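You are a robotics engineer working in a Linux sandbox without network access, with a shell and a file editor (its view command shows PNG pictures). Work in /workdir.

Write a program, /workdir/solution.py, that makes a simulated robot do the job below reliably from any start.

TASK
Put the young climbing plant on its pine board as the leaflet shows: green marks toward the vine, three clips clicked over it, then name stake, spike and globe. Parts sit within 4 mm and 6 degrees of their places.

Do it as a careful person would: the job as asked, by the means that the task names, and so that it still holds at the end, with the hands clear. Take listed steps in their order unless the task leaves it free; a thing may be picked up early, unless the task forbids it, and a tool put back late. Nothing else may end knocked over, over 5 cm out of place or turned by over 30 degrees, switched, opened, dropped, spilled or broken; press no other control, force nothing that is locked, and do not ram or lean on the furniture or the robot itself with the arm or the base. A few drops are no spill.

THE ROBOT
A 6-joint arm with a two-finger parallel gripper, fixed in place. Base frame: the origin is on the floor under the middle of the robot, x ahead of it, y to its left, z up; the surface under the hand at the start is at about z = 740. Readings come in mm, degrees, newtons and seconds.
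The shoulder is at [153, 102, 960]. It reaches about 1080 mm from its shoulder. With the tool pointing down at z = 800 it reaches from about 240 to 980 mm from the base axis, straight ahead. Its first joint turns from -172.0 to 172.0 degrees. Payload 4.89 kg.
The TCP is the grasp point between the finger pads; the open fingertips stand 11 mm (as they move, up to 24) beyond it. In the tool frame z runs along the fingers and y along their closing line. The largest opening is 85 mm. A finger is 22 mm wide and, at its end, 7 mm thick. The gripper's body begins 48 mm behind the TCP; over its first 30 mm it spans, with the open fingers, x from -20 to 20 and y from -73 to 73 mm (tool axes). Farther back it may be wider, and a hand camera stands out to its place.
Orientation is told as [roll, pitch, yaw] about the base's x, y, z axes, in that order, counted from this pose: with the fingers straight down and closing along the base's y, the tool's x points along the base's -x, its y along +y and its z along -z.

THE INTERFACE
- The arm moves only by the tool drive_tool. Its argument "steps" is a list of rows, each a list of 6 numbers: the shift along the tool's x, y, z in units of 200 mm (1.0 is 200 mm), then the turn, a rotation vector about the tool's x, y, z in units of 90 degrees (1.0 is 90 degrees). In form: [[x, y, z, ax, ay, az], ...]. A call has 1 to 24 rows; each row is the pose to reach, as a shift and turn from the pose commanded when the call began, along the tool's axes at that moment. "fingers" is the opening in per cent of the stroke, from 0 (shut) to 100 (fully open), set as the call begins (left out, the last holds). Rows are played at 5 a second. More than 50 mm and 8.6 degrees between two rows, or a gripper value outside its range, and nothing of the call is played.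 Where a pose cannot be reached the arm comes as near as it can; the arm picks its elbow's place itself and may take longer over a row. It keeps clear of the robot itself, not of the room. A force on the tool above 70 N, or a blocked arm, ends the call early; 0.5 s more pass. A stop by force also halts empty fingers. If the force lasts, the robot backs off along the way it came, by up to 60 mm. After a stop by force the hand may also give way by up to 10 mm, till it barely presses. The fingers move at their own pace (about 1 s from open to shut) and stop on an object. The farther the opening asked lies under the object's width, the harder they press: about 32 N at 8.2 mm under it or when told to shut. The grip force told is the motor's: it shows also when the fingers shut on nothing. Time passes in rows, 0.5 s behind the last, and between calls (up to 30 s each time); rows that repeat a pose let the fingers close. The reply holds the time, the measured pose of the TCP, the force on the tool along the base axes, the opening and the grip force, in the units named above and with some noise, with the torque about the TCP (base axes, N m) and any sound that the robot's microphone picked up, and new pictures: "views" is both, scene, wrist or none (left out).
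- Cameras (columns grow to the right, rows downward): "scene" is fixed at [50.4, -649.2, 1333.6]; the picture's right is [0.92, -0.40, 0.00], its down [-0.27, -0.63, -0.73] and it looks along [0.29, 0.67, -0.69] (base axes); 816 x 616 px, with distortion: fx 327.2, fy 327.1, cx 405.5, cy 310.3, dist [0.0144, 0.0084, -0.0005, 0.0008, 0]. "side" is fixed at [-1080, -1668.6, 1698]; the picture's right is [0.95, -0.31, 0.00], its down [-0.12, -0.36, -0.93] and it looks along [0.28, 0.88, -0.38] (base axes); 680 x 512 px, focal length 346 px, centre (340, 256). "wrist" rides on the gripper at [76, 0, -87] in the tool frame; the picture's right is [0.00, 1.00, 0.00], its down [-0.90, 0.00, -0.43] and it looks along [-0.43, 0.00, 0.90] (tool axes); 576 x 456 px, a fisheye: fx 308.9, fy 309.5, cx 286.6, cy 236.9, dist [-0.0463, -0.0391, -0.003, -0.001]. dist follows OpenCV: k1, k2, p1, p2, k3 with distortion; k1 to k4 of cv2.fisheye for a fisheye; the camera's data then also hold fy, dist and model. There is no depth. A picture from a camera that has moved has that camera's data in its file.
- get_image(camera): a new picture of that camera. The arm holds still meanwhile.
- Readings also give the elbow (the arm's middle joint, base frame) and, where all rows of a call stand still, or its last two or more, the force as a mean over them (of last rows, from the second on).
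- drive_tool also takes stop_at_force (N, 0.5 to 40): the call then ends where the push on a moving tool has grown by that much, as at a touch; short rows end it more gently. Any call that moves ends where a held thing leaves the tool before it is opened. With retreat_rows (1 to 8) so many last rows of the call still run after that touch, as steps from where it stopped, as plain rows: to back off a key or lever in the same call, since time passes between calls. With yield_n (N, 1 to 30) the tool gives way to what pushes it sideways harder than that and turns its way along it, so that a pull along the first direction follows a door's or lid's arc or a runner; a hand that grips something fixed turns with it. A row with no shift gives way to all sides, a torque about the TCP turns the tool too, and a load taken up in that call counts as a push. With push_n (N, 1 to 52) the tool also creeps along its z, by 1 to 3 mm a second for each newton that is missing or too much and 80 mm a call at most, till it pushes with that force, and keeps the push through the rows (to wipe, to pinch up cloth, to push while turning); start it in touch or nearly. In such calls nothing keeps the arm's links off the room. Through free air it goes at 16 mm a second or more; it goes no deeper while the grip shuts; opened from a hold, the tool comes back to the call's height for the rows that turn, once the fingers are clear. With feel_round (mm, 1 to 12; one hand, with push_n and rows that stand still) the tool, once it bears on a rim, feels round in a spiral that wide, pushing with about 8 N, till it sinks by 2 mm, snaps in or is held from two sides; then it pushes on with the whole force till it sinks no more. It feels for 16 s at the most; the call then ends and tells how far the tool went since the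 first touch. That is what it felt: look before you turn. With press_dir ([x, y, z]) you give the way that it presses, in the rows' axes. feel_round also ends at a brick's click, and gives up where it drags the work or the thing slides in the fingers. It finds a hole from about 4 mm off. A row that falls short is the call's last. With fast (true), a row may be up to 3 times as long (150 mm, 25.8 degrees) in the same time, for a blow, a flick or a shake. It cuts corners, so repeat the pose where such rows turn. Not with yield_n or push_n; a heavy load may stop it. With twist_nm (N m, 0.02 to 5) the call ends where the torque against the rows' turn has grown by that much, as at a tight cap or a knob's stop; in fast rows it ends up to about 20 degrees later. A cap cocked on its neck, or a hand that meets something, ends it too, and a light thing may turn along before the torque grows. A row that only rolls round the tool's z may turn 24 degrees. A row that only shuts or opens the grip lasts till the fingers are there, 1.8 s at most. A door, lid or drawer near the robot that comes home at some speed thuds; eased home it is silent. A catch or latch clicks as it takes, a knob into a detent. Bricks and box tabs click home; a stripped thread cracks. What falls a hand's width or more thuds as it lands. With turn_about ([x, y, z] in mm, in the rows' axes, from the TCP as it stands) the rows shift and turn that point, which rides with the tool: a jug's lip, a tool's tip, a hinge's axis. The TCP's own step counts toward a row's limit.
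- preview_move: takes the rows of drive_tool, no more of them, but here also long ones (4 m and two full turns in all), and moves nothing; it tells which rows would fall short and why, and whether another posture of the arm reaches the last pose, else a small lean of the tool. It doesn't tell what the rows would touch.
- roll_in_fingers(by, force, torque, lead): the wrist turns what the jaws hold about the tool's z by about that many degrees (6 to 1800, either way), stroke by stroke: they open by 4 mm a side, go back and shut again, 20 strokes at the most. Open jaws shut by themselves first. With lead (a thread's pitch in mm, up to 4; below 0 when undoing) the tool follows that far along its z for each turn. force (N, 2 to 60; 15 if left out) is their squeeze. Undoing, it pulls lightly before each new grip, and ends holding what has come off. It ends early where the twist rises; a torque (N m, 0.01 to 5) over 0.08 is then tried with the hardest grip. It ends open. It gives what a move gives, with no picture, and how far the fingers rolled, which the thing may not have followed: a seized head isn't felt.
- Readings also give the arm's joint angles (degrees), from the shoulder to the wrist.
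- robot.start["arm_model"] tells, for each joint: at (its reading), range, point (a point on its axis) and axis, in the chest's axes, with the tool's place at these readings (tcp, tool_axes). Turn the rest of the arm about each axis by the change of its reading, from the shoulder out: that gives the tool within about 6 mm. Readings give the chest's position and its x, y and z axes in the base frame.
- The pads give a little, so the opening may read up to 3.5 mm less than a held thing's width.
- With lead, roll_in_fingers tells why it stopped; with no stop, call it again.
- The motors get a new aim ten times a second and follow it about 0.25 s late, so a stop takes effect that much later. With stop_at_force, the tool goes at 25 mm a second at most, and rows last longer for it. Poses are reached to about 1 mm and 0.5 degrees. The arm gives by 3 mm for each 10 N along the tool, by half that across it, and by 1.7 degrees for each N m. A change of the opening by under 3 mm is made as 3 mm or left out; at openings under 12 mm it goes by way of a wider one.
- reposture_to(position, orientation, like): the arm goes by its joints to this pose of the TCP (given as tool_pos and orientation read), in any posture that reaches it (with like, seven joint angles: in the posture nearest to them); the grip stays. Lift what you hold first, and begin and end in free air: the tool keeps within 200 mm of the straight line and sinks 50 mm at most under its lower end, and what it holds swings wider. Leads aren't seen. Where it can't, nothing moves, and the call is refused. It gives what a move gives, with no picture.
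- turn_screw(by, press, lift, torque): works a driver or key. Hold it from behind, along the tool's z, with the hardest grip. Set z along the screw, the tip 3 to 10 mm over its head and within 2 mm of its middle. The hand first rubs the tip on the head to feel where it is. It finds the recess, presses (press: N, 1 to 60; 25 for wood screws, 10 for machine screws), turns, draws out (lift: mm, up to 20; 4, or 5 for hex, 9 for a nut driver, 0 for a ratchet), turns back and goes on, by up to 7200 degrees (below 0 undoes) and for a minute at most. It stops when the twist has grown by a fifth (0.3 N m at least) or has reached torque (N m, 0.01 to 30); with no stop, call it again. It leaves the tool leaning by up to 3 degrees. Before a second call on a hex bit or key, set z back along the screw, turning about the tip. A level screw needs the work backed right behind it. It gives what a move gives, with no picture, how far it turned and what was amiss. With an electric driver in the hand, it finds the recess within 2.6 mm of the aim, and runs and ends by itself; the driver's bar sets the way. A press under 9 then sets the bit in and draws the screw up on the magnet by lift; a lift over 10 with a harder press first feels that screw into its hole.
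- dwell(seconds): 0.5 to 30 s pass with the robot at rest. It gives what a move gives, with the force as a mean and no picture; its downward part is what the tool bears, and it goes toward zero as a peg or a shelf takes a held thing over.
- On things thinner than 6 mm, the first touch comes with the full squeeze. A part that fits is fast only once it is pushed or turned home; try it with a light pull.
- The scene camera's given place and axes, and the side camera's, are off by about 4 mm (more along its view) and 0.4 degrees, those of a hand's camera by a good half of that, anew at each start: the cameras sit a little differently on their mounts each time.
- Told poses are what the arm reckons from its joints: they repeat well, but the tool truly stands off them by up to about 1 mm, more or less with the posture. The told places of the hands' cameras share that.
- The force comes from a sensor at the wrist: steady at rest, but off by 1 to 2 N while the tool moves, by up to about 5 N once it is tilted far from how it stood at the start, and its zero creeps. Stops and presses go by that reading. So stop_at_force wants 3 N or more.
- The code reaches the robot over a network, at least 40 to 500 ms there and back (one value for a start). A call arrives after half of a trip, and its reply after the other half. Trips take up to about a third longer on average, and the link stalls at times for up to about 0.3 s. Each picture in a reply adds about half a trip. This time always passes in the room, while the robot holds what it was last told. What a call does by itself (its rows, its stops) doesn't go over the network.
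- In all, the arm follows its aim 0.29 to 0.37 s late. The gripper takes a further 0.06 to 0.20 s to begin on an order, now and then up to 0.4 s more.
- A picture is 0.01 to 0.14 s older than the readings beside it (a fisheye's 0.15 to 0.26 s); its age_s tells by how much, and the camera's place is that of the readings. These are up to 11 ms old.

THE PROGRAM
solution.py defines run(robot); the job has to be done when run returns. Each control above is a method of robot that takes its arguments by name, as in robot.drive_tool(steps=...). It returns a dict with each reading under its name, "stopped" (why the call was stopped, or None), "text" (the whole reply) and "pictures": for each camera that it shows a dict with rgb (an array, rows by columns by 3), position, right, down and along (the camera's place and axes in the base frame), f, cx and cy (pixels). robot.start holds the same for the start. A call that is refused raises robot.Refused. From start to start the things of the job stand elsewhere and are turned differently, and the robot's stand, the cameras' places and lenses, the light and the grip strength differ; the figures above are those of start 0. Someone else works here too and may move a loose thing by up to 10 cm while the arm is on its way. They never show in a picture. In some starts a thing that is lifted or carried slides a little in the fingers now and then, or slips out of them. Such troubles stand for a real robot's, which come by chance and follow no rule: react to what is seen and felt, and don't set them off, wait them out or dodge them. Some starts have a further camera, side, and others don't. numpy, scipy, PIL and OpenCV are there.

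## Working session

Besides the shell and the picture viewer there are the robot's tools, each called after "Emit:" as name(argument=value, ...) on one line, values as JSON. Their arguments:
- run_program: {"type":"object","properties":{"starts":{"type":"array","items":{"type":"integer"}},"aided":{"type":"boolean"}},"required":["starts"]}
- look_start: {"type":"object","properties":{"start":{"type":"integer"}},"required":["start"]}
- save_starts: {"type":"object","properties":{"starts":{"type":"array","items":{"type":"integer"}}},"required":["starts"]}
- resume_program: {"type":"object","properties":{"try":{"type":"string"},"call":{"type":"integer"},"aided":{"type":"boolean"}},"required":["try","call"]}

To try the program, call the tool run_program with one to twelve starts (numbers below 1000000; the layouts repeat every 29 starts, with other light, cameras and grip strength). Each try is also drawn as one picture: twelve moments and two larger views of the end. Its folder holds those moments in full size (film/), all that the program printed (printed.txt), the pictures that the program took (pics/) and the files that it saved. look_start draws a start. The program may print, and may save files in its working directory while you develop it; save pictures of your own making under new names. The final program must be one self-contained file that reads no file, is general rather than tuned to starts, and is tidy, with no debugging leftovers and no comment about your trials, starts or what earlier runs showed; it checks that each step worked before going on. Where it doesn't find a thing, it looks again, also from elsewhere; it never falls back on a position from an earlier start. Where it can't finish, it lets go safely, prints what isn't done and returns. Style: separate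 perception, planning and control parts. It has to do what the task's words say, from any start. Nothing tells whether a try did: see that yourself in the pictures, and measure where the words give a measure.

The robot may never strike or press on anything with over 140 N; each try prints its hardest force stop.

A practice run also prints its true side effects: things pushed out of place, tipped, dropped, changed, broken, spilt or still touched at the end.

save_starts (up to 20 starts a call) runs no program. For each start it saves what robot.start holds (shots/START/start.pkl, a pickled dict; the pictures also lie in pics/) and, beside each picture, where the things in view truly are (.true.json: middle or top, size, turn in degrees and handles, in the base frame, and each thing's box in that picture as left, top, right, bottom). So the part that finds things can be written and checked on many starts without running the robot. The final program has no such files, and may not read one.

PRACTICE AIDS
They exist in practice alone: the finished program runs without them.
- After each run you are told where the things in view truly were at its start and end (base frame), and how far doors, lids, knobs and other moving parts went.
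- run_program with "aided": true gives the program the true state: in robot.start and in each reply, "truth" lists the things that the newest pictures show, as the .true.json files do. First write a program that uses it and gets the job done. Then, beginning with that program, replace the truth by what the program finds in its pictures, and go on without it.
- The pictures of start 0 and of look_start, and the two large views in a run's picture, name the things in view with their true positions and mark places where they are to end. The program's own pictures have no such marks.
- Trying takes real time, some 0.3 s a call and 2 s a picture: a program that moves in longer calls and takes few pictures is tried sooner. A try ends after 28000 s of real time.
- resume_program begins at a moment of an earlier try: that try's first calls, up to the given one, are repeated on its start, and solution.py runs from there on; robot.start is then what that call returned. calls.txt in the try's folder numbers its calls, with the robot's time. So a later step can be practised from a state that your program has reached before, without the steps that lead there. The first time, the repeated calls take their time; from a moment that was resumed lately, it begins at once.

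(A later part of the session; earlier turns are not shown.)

```bash
cd /workdir; cat src/50_plans*
```

```text
# ======================================================================================
# Planning: grasps, ways into the pot, and viewpoints
# ======================================================================================

CAMERA_PLACE, CAMERA_AIM = np.array([76.0, 0.0, -87.0]), unit([-0.43, 0.0, 0.903])


class Grasp:
    """The tool's pose in a part's frame, the openings that go with it, and where the approach begins.

    The fingertips end `over` beyond the point; with a `dip` they press that far on, onto the bench under a thin part.
    """

    def __init__(self, point, over, axes, width, spread, shut=0.0, approach=62, give=2.5, dip=0.0):
        self.pose = Pose(point, axes).backed(Hand.tip_at(width) - over)
        self.width, self.spread, self.shut, self.give, self.dip = width, spread, shut, give, dip
        self.standoff = self.pose.backed(approach) if np.isscalar(approach) else self.pose.shifted(approach)


def board_grasp(side, level, lean, over):
    """The board by its edges from the front or the back, or by its faces from a side."""
    width = 12.0 if side % 180 else 29.9
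    return Grasp((0, 0, level), over, tool_axes(side, lean), width, width + 20)


def fallen_plant_grasps():
    """The plant by its stem or by a bare stretch of its vine, from every side on which its leaves leave room."""
    for lean, roll in itertools.product((70, 90, 55), (180, 0)):
        yield Grasp((22, 0, 66.5), 5.2, tool_axes(0, lean, roll), 6.0, 24)
    vine = spaced(VINE, 4.0)
    ways = (45, 6, 0), (70, 6, 0), (70, 6, 180), (90, 6, 180), (90, 6, 0), (45, -3, 0), (90, 1.5, 0), (90, 1.5, 180)
    for (lean, over, roll), level, side in itertools.product(ways, (124, 198, 256), range(0, 360, 15)):
        grasp = Grasp((36.3, 0, level), over, tool_axes(side, lean, roll), 5.6, 24)
        points = np.vstack([FOLIAGE.points, vine[np.abs(vine[:, 2] - level) > 25]])
        if min(Hand.at(grasp.spread).distance(grasp.pose.backed(by).local(points)).min() for by in (0, 20, 40, 60)) > 5:
            yield grasp


def stake_grasp(yaw, lean):
    """The stake by the edges of its plate."""
    width = 46 * math.cos(math.radians(yaw))
    return Grasp((0, 0, 77), 7, tool_axes(yaw, lean), width, 59, width - 6)


def flat_stake_grasp(level, lean, roll):
    """The lying stake by the edges of its plate or its post, the foremost edge or corner of the pads on the bench."""
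    width, axes = 46.0 if level > 60 else 12.0, tool_axes(0, lean, roll)
    return Grasp((1, 0, level) - 11 * np.sign(round(axes[0, 0], 3)) * axes[:, 0], 0, axes, width, width + 8, width - 6, dip=1.5)


def tab_grasp(lean, roll=0.0):
    """The clip by its tab, the pads as deep as the bench and the clip's shoulders allow."""
    sine, cosine = math.sin(math.radians(abs(lean))), math.cos(math.radians(lean))
    height = max(-5.7 + 11 * sine, -3.0)
    if lean > 0:
        back = min(11 * cosine, (7 - height) * cosine / sine)
    else:
        back = 11 * cosine + 12.7 * sine / cosine
    return Grasp((-7.8 - back, 0, height), 0, tool_axes(0, lean, roll), 12.0, 26)


def span_grasp(one, other, lean, roll, short=3.0):
    """The clip between two opposite points of its outline; leaning, the pads' lower corners reach `short` past them."""
    one, other = np.append(one, 0.0), np.append(other, 0.0)
    yaw, width = bearing(other - one) - 90, flat(other - one)
    ahead = np.sign(lean) * (11 * math.cos(math.radians(lean)) - short) * heading(yaw)
    height = max(-5.0 + 11 * math.sin(math.radians(abs(lean))), -2.5)
    return Grasp((one + other) / 2 + ahead + height * Z, 0, tool_axes(yaw, lean, roll), width, width + 12, 25, give=width - 29)


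GRASPS = {
    "board": ([Grasp((0, 0, level), 9.5, tool_axes(0, 45), 29.9, 50, approach=approach)
               for level in (170, 185) for approach in (62, (-55, 0, 0))]
              + [board_grasp(side, level, lean, over) for lean, over in ((45, 6), (45, -4.5), (70, 0.5), (90, 4))
                 for level in (175, 250, 120) for side in (0, 180, 90, -90)]),
    "plant": [Grasp((22, 0, 66.5), 5.2, tool_axes(0, lean), 6.0, 24, approach=approach)
              for approach in ((-60, 0, 40), (-38, 0, 30)) for lean in (45, 38, 30)],
    "clip": [tab_grasp(lean) for lean in (45, 38, 52, 30)],
    "stake": ([stake_grasp(yaw, lean) for yaw in (0, 10, -10) for lean in (55, 45, 65)]
              + [flat_stake_grasp(74, 90, roll) for roll in (0, 180)]),
    "spike": [Grasp((0, 0, 72), over, tool_axes(0, lean), 29.4, 48, 24) for over in (7, 4) for lean in (45, 35)],
    "globe": [Grasp((0, 0, 72), 10, tool_axes(0, lean), 47.6, 66, 43) for lean in (62, 70, 52)],
}
# Grasps that only serve to move a part to a place where it can be taken properly, the surest first.
CLIP_DIAGONALS = [((x, -side * y), (21, side * 16.6)) for x, y in ((-2.5, 16.6), (-21, 6)) for side in (1, -1)]
SHIFTING_GRASPS = {
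    "plant": list(fallen_plant_grasps()),
    "clip": ([span_grasp((5, -16.6), (5, 16.6), lean, roll) for lean in (0, 20, -20, 40, -40, 52, -52) for roll in (0, 180)]
             + [tab_grasp(lean, roll) for lean in (0, 20, -20, 35, 50) for roll in (0, 180)]
             + [span_grasp(*ends, lean, roll) for lean in (0, 20, -20, 40, -40, 52, -52) for ends in CLIP_DIAGONALS for roll in (0, 180)]
             + [span_grasp(*ends, lean, roll, 5.5) for lean in (52, -52) for ends in CLIP_DIAGONALS[2:] for roll in (0, 180)]),
    "stake": ([flat_stake_grasp(level, lean, roll)
               for level, lean in ((47, 90), (72, 70), (77, 110), (25, 90), (50, 70), (54, 110)) for roll in (0, 180)]
              + [Grasp((1, side, 74), 0, tool_axes(0, 90, roll), 28, 36, 22, dip=1.5) for side in (19, -19) for roll in (90, -90)]),
    "spike": [Grasp((0, 0, 67), 7, tool_axes(0, lean, roll), 29.4, 48, 24) for lean in (45, 70, 20, 95, 0, 120) for roll in (0, 180)],
    "globe": [Grasp((0, 0, 72), 10, tool_axes(0, lean, roll), 47.6, 66, 43) for lean in (62, 35, 85, 10, 110, 135) for roll in (0, 180)],
}
# Where a small part can be pinched as a last resort: a point, the closing line's heading and rise, and the width.
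PINCH_SITES = {
    "clip": ([((-14, 0, 2.5), 90, 0, 12.0), ((4, 0, 2.5), 90, 0, 33.2), ((-14, 0, 0), 0, 90, 14.0)]
             + [site for side in (1, -1) for site in (((15, side * 15, 2.5), 90, 0, 3.3), ((7, side * 13.5, 2.5), 0, 0, 28.0),
                                                      ((2, side * 13, 0), 0, 90, 14.0))]
             + [((*np.add(one, other) / 2, 2.5), bearing(np.subtract(other, one)), 0, flat(np.subtract(other, one)))
                for one, other in CLIP_DIAGONALS]),
    "stake": [((0, 0, 74), 90, 0, 46.0), ((0, 0, 48), 90, 0, 12.0), ((0, 0, 81), 0, 0, 2.0), ((0, 16, 74), 0, 0, 2.0), ((0, -16, 74), 0, 0, 2.0)],
    "spike": [((0, 0, 65), 90, 0, 29.4), ((0, 0, 42), 90, 0, 20.5)],
    "globe": [((0, 0, 72), 90, rise, 47.6) for rise in (0, 25, 45)],
}


@functools.cache
def last_resort_grasps(kind):
    """Pinches with the tips or the corners of the pads, from every side on which the part itself leaves room."""
    grasps = []
    for (side, over), (point, yaw, rise, width) in itertools.product(((0, 5), (7, 4), (-7, 4)), PINCH_SITES.get(kind, [])):
        for lean, roll in itertools.product(range(0, 360, 20), (0, 180)):
            axes = rot_z(yaw - 90) @ rot_x(rise) @ tool_axes(0, lean, roll)
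            grasp = Grasp(point + side * axes[:, 0], over, axes, width, width + 7, max(width - 4.6, 0), 45, give=4.0)
            if all(Hand.at(opening).distance(grasp.pose.backed(by).local(BLOBS[kind].points)).min() > gap
                   for opening, by, gap in ((width + 3, 0, 0.5), (grasp.spread, 0, 1.5), (grasp.spread, 20, 1.5))):
                grasps.append(grasp)
    return grasps


# How else a part may be taken to stand: round ones turned at will, a clip upside down, the stake reversed or tipped in its holder.
STANCES = {name: [Pose(R=rot_z(spin)) for spin in range(0, 360, 15)] for name in ROUND}
STANCES["clip"] = [Pose(), Pose(R=rot_x(180))]
STANCES["stake"] = [Pose((0, 0, 12), rot_x(bank) @ rot_z(turn)) @ Pose((0, 0, -12)) for turn in (0, 180) for bank in (0, -6, 6)]


def at(x, y, z, pitch=0.0):
    return Pose((x, y, z), rot_y(pitch))


def slanted(x, y, yaw):
    """A clip's pose beside its seat, from where the tip of its left arm is on the board."""
    return Pose((x - CLIP_HOME, y, 0), rot_z(yaw)) @ Pose((-21, 13.3, 0))


class Entry:
    """A part's way to its seat, as poses in the seat's frame, and the hand's way out.

    The fingers open by `slack` to let go; `nudge` is the step in which a missed opening is felt for; `home` are the
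    heights over the seat that count as seated.
    """

    def __init__(self, outside, inside, slack, nudge, retreat=None, home=(-3, 3.5)):
        self.outside, self.inside, self.slack, self.retreat, self.home = outside, inside, slack, retreat, home
        self.nudges = nudge * np.array([(0, 0, 0), (1, 0, 0), (-1, 0, 0), (0, 1, 0), (0, -1, 0), (2, 0, 0), (-2, 0, 0)])

    def way_out(self, tool, seat):
        return tool.backed(62) if self.retreat is None else tool.shifted(seat.R @ self.retreat)


ENTRIES = {
    "board": Entry([at(0, 0, 125), at(0, 0, 88)], [at(0, 0, 70), at(0, 0, -4)], 20, 1.1),
    "plant": Entry([at(-50, 0, 85), at(-2, 0, 58)], [at(-1, 0, 15), at(0, 0, -3)], 14, 2.5),
    "clip": Entry([slanted(-48, -13.3, 0), slanted(-20, -13.3, 0)],
                  [slanted(*step) for step in ((-12, -15.5, 12), (-3.2, -15.5, 12), (-3.2, -11.5, 12), (-3.2, -11.5, 6),
                                               (-3.2, -11.8, 0), (0, -13.3, 0), (6.7, -13.3, 0), (10, -13.3, 0))],
                  14, 1.1, (-45, 0, 0)),
    "stake": Entry([at(-35, 0, 62), at(0, 0, 59), at(0, 0, 40)],
                   [at(0, 0, 26), at(-1.6, 0, 12, -1.6), at(-1.6, 0, -4, -2.0)], 7, 2.0),
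    "spike": Entry([at(-35, 0, 82), at(0, 0, 79), at(0, 0, 60)], [at(0, 0, 40), at(0, 0, 13)], 8.6, 3.5, home=(-3, 17)),
    "globe": Entry([at(-45, 0, 73), at(-25, 0, 46, -12), at(0, 0, 43, -12)],
                   [at(1, 0, 30, -10), at(0, 0, 24), at(0, 0, -4)], 8.4, 3.0),
}
STOWING = Entry([at(0, 0, 70), at(0, 0, 42)], [at(0, 0, 20), at(0, 0, -8)], 12, 2.5, home=(-8, 10))
# Where a part stands in its holder on the mat.
STANDS = {"plant": (31, 251, 2), "spike": (40, -190, 4), "globe": (40, -291, 4), "stake": STAKE_IN_HOLDER.p}


class Pinch:
    """The tool's pose, in a clip's frame, in which the fingers span the clip's tab and the board's back."""

    def __init__(self, offset, axes, width, standoff):
        self.pose, self.width = Pose(np.add(offset, (-21, 0, 0)), tool_axes(*axes)), width
        self.spread, self.standoff = width + 10, self.pose.backed(standoff)


PINCHES = {"clip 1": Pinch((30.2, 7.2, 6.3), (-124, 56.5, -33.5), 52.2, 80),
           "clip 2": Pinch((29.3, 7.8, 0.8), (-116, 91, 22), 53.4, 55),
           "clip 3": Pinch((30.2, 2.9, 3.2), (-127.5, 73, -26), 53.8, 80)}


def pinch_pose(name, poses):
    """The tool's pose for squeezing a clip that sits loosely in its notch."""
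    seat = seat_of(name, poses)
    tab = seat.local(poses[name]((-21, 0, 0))) + (21, 0, 0)
    return seat @ Pose(np.clip(tab, (-4, -1, -2), (0, 1, 1))) @ PINCHES[name].pose


def finished(pot):
    """The poses of all parts once the job is done."""
    poses = {"pot": pot}
    for name in PARTS[1:]:
        poses[name] = seat_of(name, poses)
    return poses


def entry_room(planner, name, seat, grasp):
    """The arm's room while it seats a part; the hand's place among the potted parts is known to be free."""
    entry = ENTRIES[kind_of(name)]
    tools = [seat @ pose @ grasp.pose for pose in entry.outside + entry.inside[-1:]]
    tools.append(entry.way_out(tools[-1], seat))
    return min(planner.room(tool, grasp.width + entry.slack, PARTS, plenty=25) for tool in tools)


def assembly_room(planner, pot):
    """The arm's least room over the whole job for a pose of the pot."""
    poses = finished(pot)
    built = planner.supposing(**{name: BLOBS[name].placed(poses[name]) for name in PARTS[:3]})
    least = math.inf
    for name in PARTS[1:]:
        least = min(least, entry_room(built, name, poses[name], GRASPS[kind_of(name)][0]))
        if name in PINCHES:
            pinch = PINCHES[name]
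            least = min([least] + [built.room(poses[name] @ pose, pinch.spread, PARTS, plenty=25)
                                   for pose in (pinch.pose, pinch.standoff)])
        if least < 0:
            break
    return least


def best_pot_yaw(planner, pot):
    """The heading of the pot that lies deepest within those at which the whole job can be reached, and its merit."""
    yaws = bearing(pot.p) + np.arange(56, 132, 3.0)
    rooms = np.clip([assembly_room(planner, Pose.upright(*pot.p, yaw)) for yaw in yaws], -10, 25)
    merit = np.convolve(np.pad(rooms, 3, constant_values=-10), np.array([1, 2, 3, 4, 3, 2, 1]) / 16, "valid")
    best = np.argmax(merit - np.abs(wrap(yaws - pot.yaw)) / 50)
    return float(yaws[best]), float(min(merit[best], rooms[best]))


def best_pot_pose(planner, pot):
    """A pose of the pot at which the whole job can be reached, shifted from the present one only where need be."""
    others = planner.supposing(BLOBS["pot"], pot=None)
    inward = heading(bearing(pot.p)) * np.sign(730 - flat(pot.p))
    best = (-math.inf, pot)
    for shift in [0 * Z] + [reach * rot_z(swing) @ inward for reach in (35, 70, 105) for swing in (0, 45, -45)]:
        way = [BLOBS["pot"].placed(pot.shifted(share * shift)).points for share in (0.5, 1)]
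        on_mat = np.all(np.abs(planner.mat.local(pot.p + shift)[:2]) < np.subtract(MAT_HALF, 55))
        if not shift.any() or on_mat and min(thing.distance(np.vstack(way)).min() for thing in others.things.values()) > 6:
            yaw, merit = best_pot_yaw(planner, pot.shifted(shift))
            best = max(best, (merit, Pose.upright(*pot.p + shift, yaw)), key=lambda option: option[0])
            if merit > 5:
                break
    return best[1]


RIM_SPREAD = 28.0
ROOMY = 6.0
LIFTS = (30.0, 45.0, 60.0, 75.0)


def rim_stroke(planner, pot, goal):
    """Tool poses that move the pot by its rim, as far toward a goal as one stroke can."""
    shift, turn = pot.gap_to(goal)
    count = max(2, math.ceil(turn / 4), math.ceil(shift / 6))
    stations = [pot.toward(goal, k / count) for k in range(count + 1)]
    best = ((1, 0), None)
    for side, first in itertools.product((90, -90), range(0, 360, 15)):
        grasp = Pose(R=rot_z(first)) @ Pose((75, 0, 136), tool_axes(side))
        stroke, least, roll = [], math.inf, None
        for k in range(count + 1):
            tool = stations[k] @ grasp
            q = planner.kin.joints(tool)
            if q is None or roll is not None and abs(q[5] - roll) > 30:
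                break
            if k % 3 == 0 or k == count:
                room = min(planner.room(pose, RIM_SPREAD, ["pot"]) for pose in (tool, tool.backed(55)))
                if room < 20:
                    break
                least = min(least, room)
            stroke, roll = stroke + [tool], q[5]
        best = max(best, ((len(stroke), least), stroke), key=lambda option: option[0])
    return best[1]


def upward_of(name, part):
    """The way in which a part comes out of what it stands in."""
    return part.R[:, 2] if name in ("stake", "plant") and part.tilt < 30 else Z


def pick_room(planner, name, part, grasp, ignore=()):
    """The room while the hand closes in on a part and lifts it; the fingertips may come close to the bench."""
    tool, others = part @ grasp.pose, planner.supposing(**{name: None})
    if tool.R[2, 2] > 0.1:
        return -math.inf
    if any(others.room(tool.backed(grasp.dip), opening, ignore, plenty=1) < 0.2 for opening in (grasp.width, grasp.spread)):
        return -math.inf
    way = [part @ grasp.standoff, tool, tool.shifted(LIFTS[0] * upward_of(name, part))]
    camera = tool(Hand.at(grasp.spread).camera.corners)[:, 2].min() - MAT_TOP
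    return min(camera, others.room_along(way, grasp.spread, ["floor", *ignore], enough=1.0))


def lift_of(planner, tool, upward, opening):
    """The pose over a grasp in which the loaded hand has most room."""
    poses = [tool.shifted(height * upward) for height in LIFTS]
    rooms = [planner.room(pose, opening, plenty=45) for pose in poses]
    return poses[int(np.argmax([room if min(rooms[:k + 1]) > min(rooms[0], 3) - 1 else -1e9 for k, room in enumerate(rooms)]))]


def pick_options(planner, name, part, grasps, ignore=(), usable=lambda grasp: True, least=2.0):
    """Ways to take a part, best first: its stance, the grasp, and the room that they leave."""
    options = []
    for rank, grasp in enumerate(grasps):
        if sum(room > 8 for *_, room in options) >= 4:
            break
        for stance in STANCES.get(name, [Pose()]):
            room = pick_room(planner, name, part @ stance, grasp, ignore)
            if room > least and usable(grasp):
                q = planner.kin.joints(part @ stance @ grasp.standoff)
                ease = min(np.minimum(q - planner.kin.LOW, planner.kin.HIGH - q).min(), 30)
                merit = min(room, 12) + ease / 15 - abs(q[5]) / 120 - 6 * rank / max(len(grasps), 10) - 0.4 * (stance.tilt % 180)
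                options.append((merit, stance, grasp, room))
    return [option[1:] for option in sorted(options, key=lambda option: -option[0])]


def best_room(options):
    return options[0][2] if options else -math.inf


def shifting_options(planner, name, part, desperate=True):
    """Ways to take a part only to move it; the plant only so that it can be stood up, if possible ready to be taken."""
    def options(ready):
        return pick_options(planner, name, part, SHIFTING_GRASPS.get(kind_of(name), []), usable=lambda grasp: (
            name != "plant" or any(standing_seats(planner, name, grasp.pose.inverse(), grasp.width, ready))))

    usual = options(True) or (options(False) if name == "plant" and part.tilt > 30 else [])
    if usual or not desperate:
        return usual
    brushing = planner.supposing(**{other: thing.shrunk(4) for other, thing in planner.things.items() if other in ("pot", "plant")})
    grasps = last_resort_grasps(kind_of(name))
    return pick_options(planner, name, part, grasps, least=1.0) or pick_options(brushing, name, part, grasps, least=1.0)


def part_to_shift(planner, name, loose, room):
    """Which of the loose parts to move so that one of them can be taken with more than the present room, if any."""
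    own = best_room(shifting_options(planner, name, loose[name], desperate=False))
    if own >= ROOMY:
        return name
    grasps = GRASPS[kind_of(name)] + SHIFTING_GRASPS.get(kind_of(name), [])
    others = sorted((other for other in loose if other != name), key=lambda other: flat(loose[other].p - loose[name].p))
    for other in [other for other in others if other in CLIPS + ROUND][:3]:
        freed = best_room(pick_options(planner.supposing(**{other: None}), name, loose[name], grasps))
        if min(freed, best_room(shifting_options(planner, other, loose[other], desperate=False))) > max(room, own) + 2:
            return other
    return name if own > room + 1 or room == own == -math.inf and shifting_options(planner, name, loose[name]) else None


def once_planted(planner, pot):
    """A planner for the time when board and plant stand in the pot."""
    poses = finished(pot)
    return planner.supposing(**{name: BLOBS[name].placed(poses[name]) for name in ("board", "plant")})


def laying_pose(name, hold, opening):
    """How a held part is let go on the bench: as it rests, or slanted by as much as the hand needs to keep clear."""
    kind, hand = kind_of(name), Hand.at(opening)
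    rest = min((RESTS[kind][-1][0] @ stance for stance in STANCES[kind]), key=lambda rest: (rest @ hold.inverse()).R[2, 2])
    lean = heading(bearing((rest @ hold.inverse()).R[:, 2]) + 90)
    for slant in range(0, 61, 12):
        part = Pose(R=rot_vec(slant * lean)) @ rest
        tool = part @ hold.inverse()
        lowest = min(part(BLOBS[kind].points)[:, 2].min(), tool(hand.pad_corners)[:, 2].min() - 0.5)
        if min(tool(hand.corners[len(hand.pad_corners):])[:, 2].min() - 4, tool.backed(242).p[2] - 90) > lowest:
            break
    return part.shifted(-lowest * Z)


def free_spots(planner, pot, name, hold, opening):
    """Poses on the mat where a held part can be laid down and later taken properly, or else at least more easily."""
    kind, now, later = kind_of(name), planner.supposing(), once_planted(planner, pot)
    laid, needed = laying_pose(name, hold, opening), SHAPES[kind].reach + 15
    spots = planner.mat(box_points((-125, -385, 0), (125, 385, 0), 32.0))
    clear = np.min([thing.distance(spots + 7 * Z) for world in (now, later) for thing in world.things.values()], axis=0)
    far = np.linalg.norm(spots - pot((-170, 0, 0)), axis=1)
    outlying = np.maximum(np.abs(planner.mat.local(spots)[:, :2]) - (70, 300), 0).sum(axis=1)
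    order = np.argsort(far / 7 + outlying / 3 + np.abs(np.hypot(*spots.T[:2]) - 620) / 12 - np.minimum(clear, needed + 40))
    proper = GRASPS[kind][-1 if kind == "stake" else 0]
    for grasp, wanted in ((proper, 14), (proper, 8), (SHIFTING_GRASPS[kind][0], 8)):
        for index in order[clear[order] > needed]:
            for turn in (0, 30, -30, 60, -60, 90, -90, 135, -135, 180):
                spot = Pose.upright(*spots[index], bearing(spots[index]) + turn)
                tool = spot @ laid @ hold.inverse()
                way = (tool, tool.shifted(50 * Z), tool.backed(55))
                if (all(now.room(pose, max(opening + 14, 56), ["floor"], plenty=wanted) >= wanted for pose in way)
                        and pick_room(later, name, spot @ RESTS[kind][-1][0], grasp) > wanted):
                    yield spot @ laid
                    break


def standing_seats(planner, name, hold, opening, ready=True):
    """Poses in which a held part can be stood in its holder; if `ready`, so that it can be taken properly from there."""
    if name not in STANDS:
        return
    empty, place = planner.supposing(**{name: None}), planner.mat(STANDS[name])
    others = [thing for other, thing in empty.things.items() if other in PARTS or flat(thing.centre - place) > 10]
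    yaws = np.add(planner.mat.yaw, (0, 180)) if name == "stake" else np.add(bearing(place), sorted(range(-170, 181, 10), key=abs))
    for yaw in yaws:
        seat = Pose.upright(*place, yaw)
        tools = [seat @ pose @ hold.inverse() for pose in STOWING.outside + [Pose()]]
        way = tools + [tools[-1].backed(62)]
        if (all(empty.room(tool, opening + STOWING.slack, plenty=3) > 2 for tool in way)
                and (not ready or name == "stake" or pick_room(empty, name, seat, GRASPS[name][0]) > 4)
                and min(BLOBS[name].placed(seat).least(thing.distance, 10) for thing in others) > 8
                and empty.room_along(way, opening + STOWING.slack, enough=2) > 2):
            yield seat


def withdrawal(planner, tool, opening):
    """The end of a move that swings the fingers down and back, out from under whatever may lean on the hand."""
    along, wrist = tool.R[:, 2], tool.backed(200).p
    axes = rot_vec(Pose(R=tool.R @ TOOL_DOWN).tilt * heading(bearing(along) + 90)) @ tool.R
    hanging = Pose((*wrist[:2], max(wrist[2] - 200, MAT_TOP + 50)), axes)
    start = min(planner.room(tool, opening) - 2, 6)
    for back, swing in itertools.product((140, 100, 60, 20), (0, 30, -30, 60, -60)):
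        goal = hanging.shifted(-back * heading(bearing(along) + swing))
        if planner.room_along([tool, goal, goal], opening, enough=start) >= start:
            return goal
    return None


def shedding_ways(planner):
    """Ways to lay down what hangs on the hand: high over an open part of the mat, down, and aside with a turn."""
    for side, roll in ((90, 60), (-90, -60), (180, 0), (0, 90), (90, -60)):
        for place in planner.mat([(x, y, 70) for y in (260, 320, 200, -260) for x in (-10, -70)]):
            low = Pose(place, tool_axes(planner.mat.yaw))
            way = [low.shifted(290 * Z), low, Pose(place + 120 * heading(planner.mat.yaw + side), low.R @ rot_z(roll))]
            if planner.room_along(way + [way[-1].shifted(170 * Z)], 85, enough=8) >= 8:
                yield way
                break


def viewpoints(planner, target, distance, yaw, lean, opening):
    """Free tool poses from which the camera faces a point, the nearest to the wished one first."""
    changes = itertools.product((1.0, 1.2, 1.45, 1.8), (0, 20, -20, 45, -45), (0, 12, 24, 36, 50, -15))
    for scale, swing, tilt in sorted(changes, key=lambda c: 70 * (c[0] - 1) + 0.5 * abs(c[1]) + abs(c[2])):
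        axes = tool_axes(yaw + swing, lean + tilt)
        pose = Pose(target - axes @ (scale * distance * CAMERA_AIM + CAMERA_PLACE), axes)
        if planner.room(pose, opening, plenty=21) > 20:
            yield pose
```

```bash
cd /workdir; cat src/60_control* src/70_handling*
```

```text
# ======================================================================================
# Control: moving the arm and the fingers
# ======================================================================================

class Trouble(Exception):
    """A step did not work out."""


class Dropped(Trouble):
    """What the fingers held has left them."""


class Moved(Trouble):
    """The pot is no longer where it was."""


class Arm:
    """Drives the robot by poses in the base frame and keeps its latest readings."""

    def __init__(self, robot):
        self.robot = robot
        self.reply = robot.start
        self.aim = self.pose
        self.trail = []
        self.sounds = []
        self.empty_under = None

    @property
    def pose(self):
        turn = Rotation.from_euler("xyz", self.reply["orientation"], degrees=True).as_matrix()
        return Pose(self.reply["tool_pos"], turn @ TOOL_DOWN)

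    @property
    def opening(self):
        return float(self.reply["grip_width"])

    def _note(self, reply):
        self.reply = {**self.reply, **reply}
        self.sounds += [line[6:].strip() for line in reply["text"].splitlines() if line.startswith("heard:")]

    def has_heard(self, word, since):
        return any(word in sound for sound in self.sounds[since:])

    def _check_grip(self):
        if self.empty_under is not None and self.opening < self.empty_under:
            self.empty_under = None
            raise Dropped("it slipped out of the fingers")

    def picture(self, camera="wrist"):
        self._note(self.robot.get_image(camera=camera))
        self._check_grip()
        return self.reply["pictures"][camera]

    def play(self, poses, step=49.0, **options):
        """Plays poses as rows of at most `step`. False where the call was stopped or fell short."""
        poses = [row for a, b in zip([self.aim] + poses, poses) for row in a.steps_to(b, step)]
        for first in range(0, len(poses), 24):
            part = [self.aim] + poses[first:first + 24]
            rows = [np.r_[self.aim.local(pose.p) / 200, vec_of(self.aim.R.T @ pose.R) / 90].tolist() for pose in part[1:]]
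            try:
                self._note(self.robot.drive_tool(steps=rows, **options))
            except self.robot.Refused as refusal:
                raise Trouble(f"a move was refused: {refusal}") from refusal
            gaps = np.array([self.pose.gap_to(pose) for pose in part])
            arrived = not self.reply["stopped"] and np.all(gaps[-1] < (8, 4))
            self.aim = part[-1] if arrived else self.pose
            self.trail += part[:np.argmin(gaps @ (1, 3))]
            self._check_grip()
            if not arrived:
                return False
        return True

    def line(self, goal, step=20.0, **options):
        """A straight move in rows of at most `step`."""
        return self.play([goal, goal], step, **options)

    def settle(self, goal, step=15.0):
        """A straight move through free air that ends with the readings on the goal."""
        for _ in range(3):
            if not self.line(goal, step):
                raise Trouble("the arm was held up")
            self.aim = self.pose
            shift, turn = self.aim.gap_to(goal)
            if shift < 0.35 and turn < 0.2:
                break

    def retrace(self, is_clear):
        """Goes back the way it came, up to the first pose that is clear."""
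        way = [self.aim]
        while self.trail and len(way) < 40 and not is_clear(way[-1]):
            way.append(self.trail.pop())
        rest = list(self.trail)
        self.play(way[1:], 12)
        self.trail = rest

    def grip(self, opening):
        self.play([self.aim] * 4, fingers=float(np.clip(opening / 0.85, 0, 100)))
        return self.opening

    def watch_grip(self, asked):
        """From now on, fingers that close much further, or as far as was asked of them, have lost their load."""
        self.empty_under = max(self.opening - 3, asked + 0.8)

    def release(self, opening):
        self.empty_under = None
        self.grip(opening)


# ======================================================================================
# Control: looking, picking and placing
# ======================================================================================

# Views for a close look: distance, heading and lean. The heading counts from a part's own where it has a front.
CLOSE_VIEWS = {"pot": [(220, 30, 0), (200, -50, 20)], "board": [(260, 0, 0)], "plant": [(250, 35, 25)],
               "clip": [(190, 0, -10)], "stake": [(190, -40, 20), (190, 40, 20)],
               "spike": [(210, 40, 10)], "globe": [(220, 40, 10)]}
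# Views for a second look at a part in the pot; the heading counts from the pot's.
SIDE_VIEWS = [(215, 45, 35), (215, -45, 35)]
# Headings, from its bearing, and leans of the views round a spot where a part may lie in any way.
ROUND_VIEWS = [(65, 20), (0, -15), (-65, 20)]


class Handler:
    """Moves the hand about, keeps the scene up to date from its camera, and picks and places parts."""

    def __init__(self, robot):
        self.arm = Arm(robot)
        self.planner = Planner(Kinematics(robot.start))
        self.scene = Scene()
        self.origin, self.last_known, self.missed = None, {}, []
        self.lens = Lens(self.arm.pose.inverse() @ camera_pose(robot.start["pictures"]["wrist"]))

    @property
    def world(self):
        """The planner, up to date with the scene."""
        self.planner.learn(self.scene)
        return self.planner

    @property
    def known_world(self):
        """A planner that takes no heed of parts that are unaccounted for."""
        world = self.world.supposing(self.world.load)
        world.floor = MAT_TOP
        return world

    def travel(self, goal, opening=None):
        """Goes to a pose round the obstacles. False where there is no way."""
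        narrowing = opening is not None and opening < self.arm.opening - 1
        if narrowing:
            self.arm.grip(opening)
        if self.world.floor > max(MAT_TOP, self.arm.aim.p[2] - 30):
            self.rise()
        rows = self.world.path(self.arm.aim, goal, max(self.arm.opening, opening or 0))
        if rows is None:
            return False
        options = {} if opening is None or narrowing else {"fingers": opening / 0.85}
        if not self.arm.play(rows + [goal], **options):
            raise Trouble("the arm was held up")
        return True

    def rise(self):
        """Takes the hand up above everything, as straight as the known obstacles allow."""
        world, aim = self.known_world, self.arm.aim
        for reach, swing in ((np.clip(flat(aim.p), 400, 620), 0), (480, 0), (480, -25), (480, 25)):
            yaw = bearing(aim.p) + swing
            goal = Pose(reach * heading(yaw) + 1260 * Z, tool_axes(yaw))
            rows = world.room(goal, self.arm.opening) > 20 and world.path(aim, goal, self.arm.opening)
            if rows and self.arm.play(rows + [goal]):
                return
        raise Trouble("found no way up")

    def back_out(self):
        """Goes back the way it came till the hand has room."""
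        world = self.known_world
        self.arm.retrace(lambda pose: world.room(pose, self.arm.opening, plenty=13) > 12)

    def withdraw(self):
        """Draws the hand slowly out from under whatever may lean on it."""
        goal = withdrawal(self.known_world, self.arm.aim, self.arm.opening)
        if goal is None:
            self.back_out()
        else:
            self.arm.line(goal, 12, stop_at_force=7)

    def shed_plant(self):
        """Rises over an open part of the mat, and lays the plant down there for as long as it comes up on the hand."""
        arm, world = self.arm, self.known_world
        for high, low, aside in shedding_ways(world):
            up = arm.aim.shifted(170 * Z)
            if world.room_along([arm.aim, up, up], arm.opening) > 0:
                arm.line(up, 12)
            arm.play(world.path(arm.aim, high, arm.opening) or [], 15)
            first = arm.picture("scene"), arm.pose.p
            arm.line(arm.aim.shifted(120 * Z), 15)
            if not leaves_move_along(first, (arm.picture("scene"), arm.pose.p)):
                return
            arm.line(low, 12, stop_at_force=7)
            arm.line(Pose((*aside.p[:2], arm.aim.p[2]), aside.R), 12, stop_at_force=7, fingers=100 * (arm.opening < 40))

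    def look(self, target=None):
        """A picture from here, in which the held part is refitted and the other parts are checked."""
        view = View(self.arm.picture(), self.lens, self.arm.pose, self.arm.opening)
        if self.scene.held:
            self.scene.weigh(view)
        if self.scene.mat is not None:
            self.scene.follow(view, target)
        return view

    def look_at(self, point, distance, yaw, lean, target=None):
        """A picture of a point from the best free viewpoint near the wished one; None where there is none."""
        opening = None if self.scene.held else 85
        poses = viewpoints(self.world, point, distance, yaw, lean, opening or self.arm.opening)
        poses = (pose for pose in poses if target in (None, "pot") or self.scene.in_sight(target, pose(CAMERA_PLACE), point))
        for pose in itertools.islice(poses, 4):
            if self.travel(pose, opening):
                return self.look(target)
        return None

    def survey(self, swing=0.0):
        """Pictures of the whole mat from above."""
        mat = self.scene.mat
        sides = sorted((-300, -100, 100, 300), reverse=bool(mat.local(self.arm.aim.p)[1] > 0))
        views = [self.look_at(mat((130, side, 0)), 530, mat.yaw + swing, 0) for side in sides]
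        return [view for view in views if view]

    def look_round(self, name, point):
        """Pictures of a point from three sides."""
        distance = 190 + 0.8 * SHAPES[kind_of(name)].reach
        views = [self.look_at(point, distance, bearing(point) + yaw, lean) for yaw, lean in ROUND_VIEWS]
        return [view for view in views if view]

    def search(self, name):
        """Finds a part anywhere on the bench, looking again from other directions while it stays hidden."""
        scene = self.scene
        for swing in (0, -40, 40):
            views = self.survey(swing)
            if views and (scene.find(name, views) or name != "pot" and scene.find_fallen(name, views)):
                return
            if name in self.last_known:
                point = self.last_known.pop(name)
                views = self.look_round(name, point)
                if views and scene.refind(name, views, point):
                    return
        raise Trouble(f"could not find the {name}")

    def look_closely(self, name):
        """The usual close pictures of a part, and whether they all show it at its believed pose."""
        scene, views = self.scene, []
        in_pot = name in scene.potted or name == "pot" and scene.potted
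        for distance, yaw, lean in SIDE_VIEWS if in_pot else CLOSE_VIEWS[kind_of(name)]:
            pose, point = scene.poses["pot" if in_pot else name], scene.landmark(name)
            front = pose.yaw if in_pot or name in ("plant", "stake") and pose.tilt < 30 else bearing(point)
            view = self.look_at(point, distance, front + yaw, lean, name)
            if view is not None:
                views.append(view)
                if not scene.track(name, views):
                    return [view], False
        return views, bool(views)

    def locate(self, name, thorough=False):
        """Close pictures that agree on where a part is; follows it where it has been moved or has fallen."""
        scene = self.scene
        for _ in range(5):
            if name not in scene.poses:
                self.search(name)
            point = scene.landmark(name)
            views, seen = self.look_closely(name)
            if seen and scene.is_plain(name) and not thorough:
                return views
            if name in scene.potted:
                scene.potted.remove(name)
            if not seen and views and scene.find(name, views, point) and flat(scene.landmark(name) - point) > 12:
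                continue
            views += self.look_round(name, point)
            if not (views and scene.refind(name, views, point)):
                self.search(name)
            elif flat(scene.landmark(name) - point) < 50:
                return views
        raise Trouble(f"could not get a clear look at the {name}")

    def options(self, name, grasps):
        """Ways to take a part; one in the pot only as it was put in."""
        part = self.scene.poses[name]
        if name not in self.scene.potted:
            return pick_options(self.world, name, part, grasps)
        front = seat_of(name, self.scene.poses).R[:, 0]
        return [option for option in pick_options(self.world, name, part, grasps, PARTS) if (part @ option[0]).R[:, 0] @ front > 0.97]

    def pick(self, name, views, options):
        """Grasps and lifts a part. False, with the hand clear and empty, where it wasn't there as expected."""
        scene, arm = self.scene, self.arm
        for stance, grasp, _ in sorted(options, key=lambda option: self.missed.count(option[1]) // 2)[:4]:
            planned = scene.poses[name]
            if self.travel(planned @ stance @ grasp.standoff, grasp.spread):
                break
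        else:
            raise Trouble(f"found no way to the {name}")
        if not scene.track(name, views + [self.look(name)], 3.0) or planned.gap_to(scene.poses[name])[0] > 6:
            return False
        part, standoff = scene.poses[name] @ stance, arm.aim
        tool = part @ grasp.pose
        if self.world.supposing(**{name: None}).room(tool, grasp.spread, ["floor", *scene.potted, "pot"]) < 0:
            return False
        arm.settle(tool.toward(part @ grasp.standoff, 0.35))
        arm.line(tool.backed(-grasp.dip), 5, stop_at_force=5)
        if arm.pose.gap_to(tool)[0] > 3 or not -grasp.give < arm.grip(grasp.shut) - grasp.width < 2.5:
            self.missed.append(grasp)
            arm.grip(grasp.spread)
            arm.line(standoff, 12)
            return False
        self.missed.clear()
        arm.watch_grip(grasp.shut)
        scene.lifted(name, grasp.pose.inverse(), grasp in GRASPS["clip"])
        self.origin = part
        if not arm.line(lift_of(self.world, arm.aim, upward_of(name, part), arm.opening), 10):
            raise Trouble(f"the {name} did not come up")
        self.look()
        return True

    def take(self, name):
        """Picks a part up in a grasp that can seat it, first shifting it or its neighbour where need be."""
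        misses = 0
        for _ in range(7):
            views = self.locate(name, thorough=misses > 1)
            seat = seat_of(name, self.scene.poses)
            options = self.options(name, [grasp for grasp in GRASPS[kind_of(name)] if entry_room(self.world, name, seat, grasp) > 0])
            if best_room(options) < ROOMY and self.make_room(name, best_room(options), views):
                continue
            if not options:
                raise Trouble(f"the {name} cannot be grasped where it is")
            if self.pick(name, views, options):
                return
            misses += 1
        raise Trouble(f"could not pick up the {name}")

    def make_room(self, name, room, views=None):
        """Tries to move a hemmed-in or fallen part, or else its neighbour, to a better place. False where that would not help."""
        scene = self.scene
        other = name not in scene.potted and part_to_shift(self.world, name, scene.loose, room)
        if other:
            views = views if views and other == name else self.locate(other)
            options = shifting_options(self.world, other, scene.poses[other])
            if options and self.pick(other, views, options):
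                self.set_aside()
        return bool(other)

    def set_aside(self):
        """Stands the held part up, or lays it on a free spot, or else back where it was."""
        scene, name = self.scene, self.scene.held
        for ready in (True, False) if name == "plant" else (True,):
            for seat in itertools.islice(standing_seats(self.world, name, scene.hold, self.arm.opening, ready), 6):
                if self.travel(self.tool_for(seat @ STOWING.outside[0])):
                    return self.insert(STOWING, lambda view: seat, potted=False)
        spots = free_spots(self.world, scene.poses["pot"], name, scene.hold, self.arm.opening) if kind_of(name) in STANCES else ()
        if not any(self.put_down(spot) for spot in itertools.chain(itertools.islice(spots, 6), [self.origin])):
            raise Trouble(f"found no place to put down the {name}")

    def put_down(self, spot):
        """Lowers the held part till it bears, and lets go. False where the way isn't free."""
        scene, arm = self.scene, self.arm
        upward = upward_of(scene.held, spot)
        if not self.travel(self.tool_for(spot.shifted(50 * upward))):
            return False
        self.look()
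        if self.world.supposing().room(self.tool_for(spot), arm.opening + 14, ["floor"]) < 1:
            return False
        arm.settle(self.tool_for(spot.shifted(35 * upward)))
        arm.line(self.tool_for(spot), 5, stop_at_force=4)
        arm.release(arm.opening + 14)
        scene.released(arm.pose @ scene.hold)
        arm.line(arm.aim.backed(55), 12)
        return True

    def tool_for(self, part):
        """The tool pose that brings the held part to a pose."""
        return part @ self.scene.hold.inverse()

    def insert(self, entry, sight, potted=True):
        """From the first pose of an entry, leads the held part to the seat that `sight` gives, and lets go of it there."""
        scene, arm = self.scene, self.arm
        seat = sight(self.look())
        for pose in entry.outside[1:]:
            arm.settle(self.tool_for(seat @ pose))
        for nudge in entry.nudges:
            seat = sight(self.look())
            passed = [self.tool_for(seat @ entry.outside[-1].shifted(nudge))]
            arm.settle(passed[0])
            for pose in entry.inside:
                if not arm.line(self.tool_for(seat @ pose.shifted(nudge)), 4, stop_at_force=4.5):
                    break
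                passed.append(arm.aim)
            if self.is_home(seat, entry, sight):
                part = arm.pose @ scene.hold
                arm.release(arm.opening + entry.slack)
                scene.released(part, potted)
                arm.line(entry.way_out(arm.aim, seat), 12)
                return
            for pose in passed[::-1]:
                arm.line(pose, 6)
        raise Trouble(f"the {scene.held} does not go in")

    def is_home(self, seat, entry, sight):
        """Whether the held part has gone deep enough; a clip is looked at for that."""
        if self.scene.held not in CLIPS:
            return entry.home[0] < seat.local((self.arm.pose @ self.scene.hold).p)[2] < entry.home[1]
        x, y, z = sight(self.look()).local((self.arm.pose @ self.scene.hold).p)
        return x > -4.5 and abs(y) < 2 and abs(z) < 3
```

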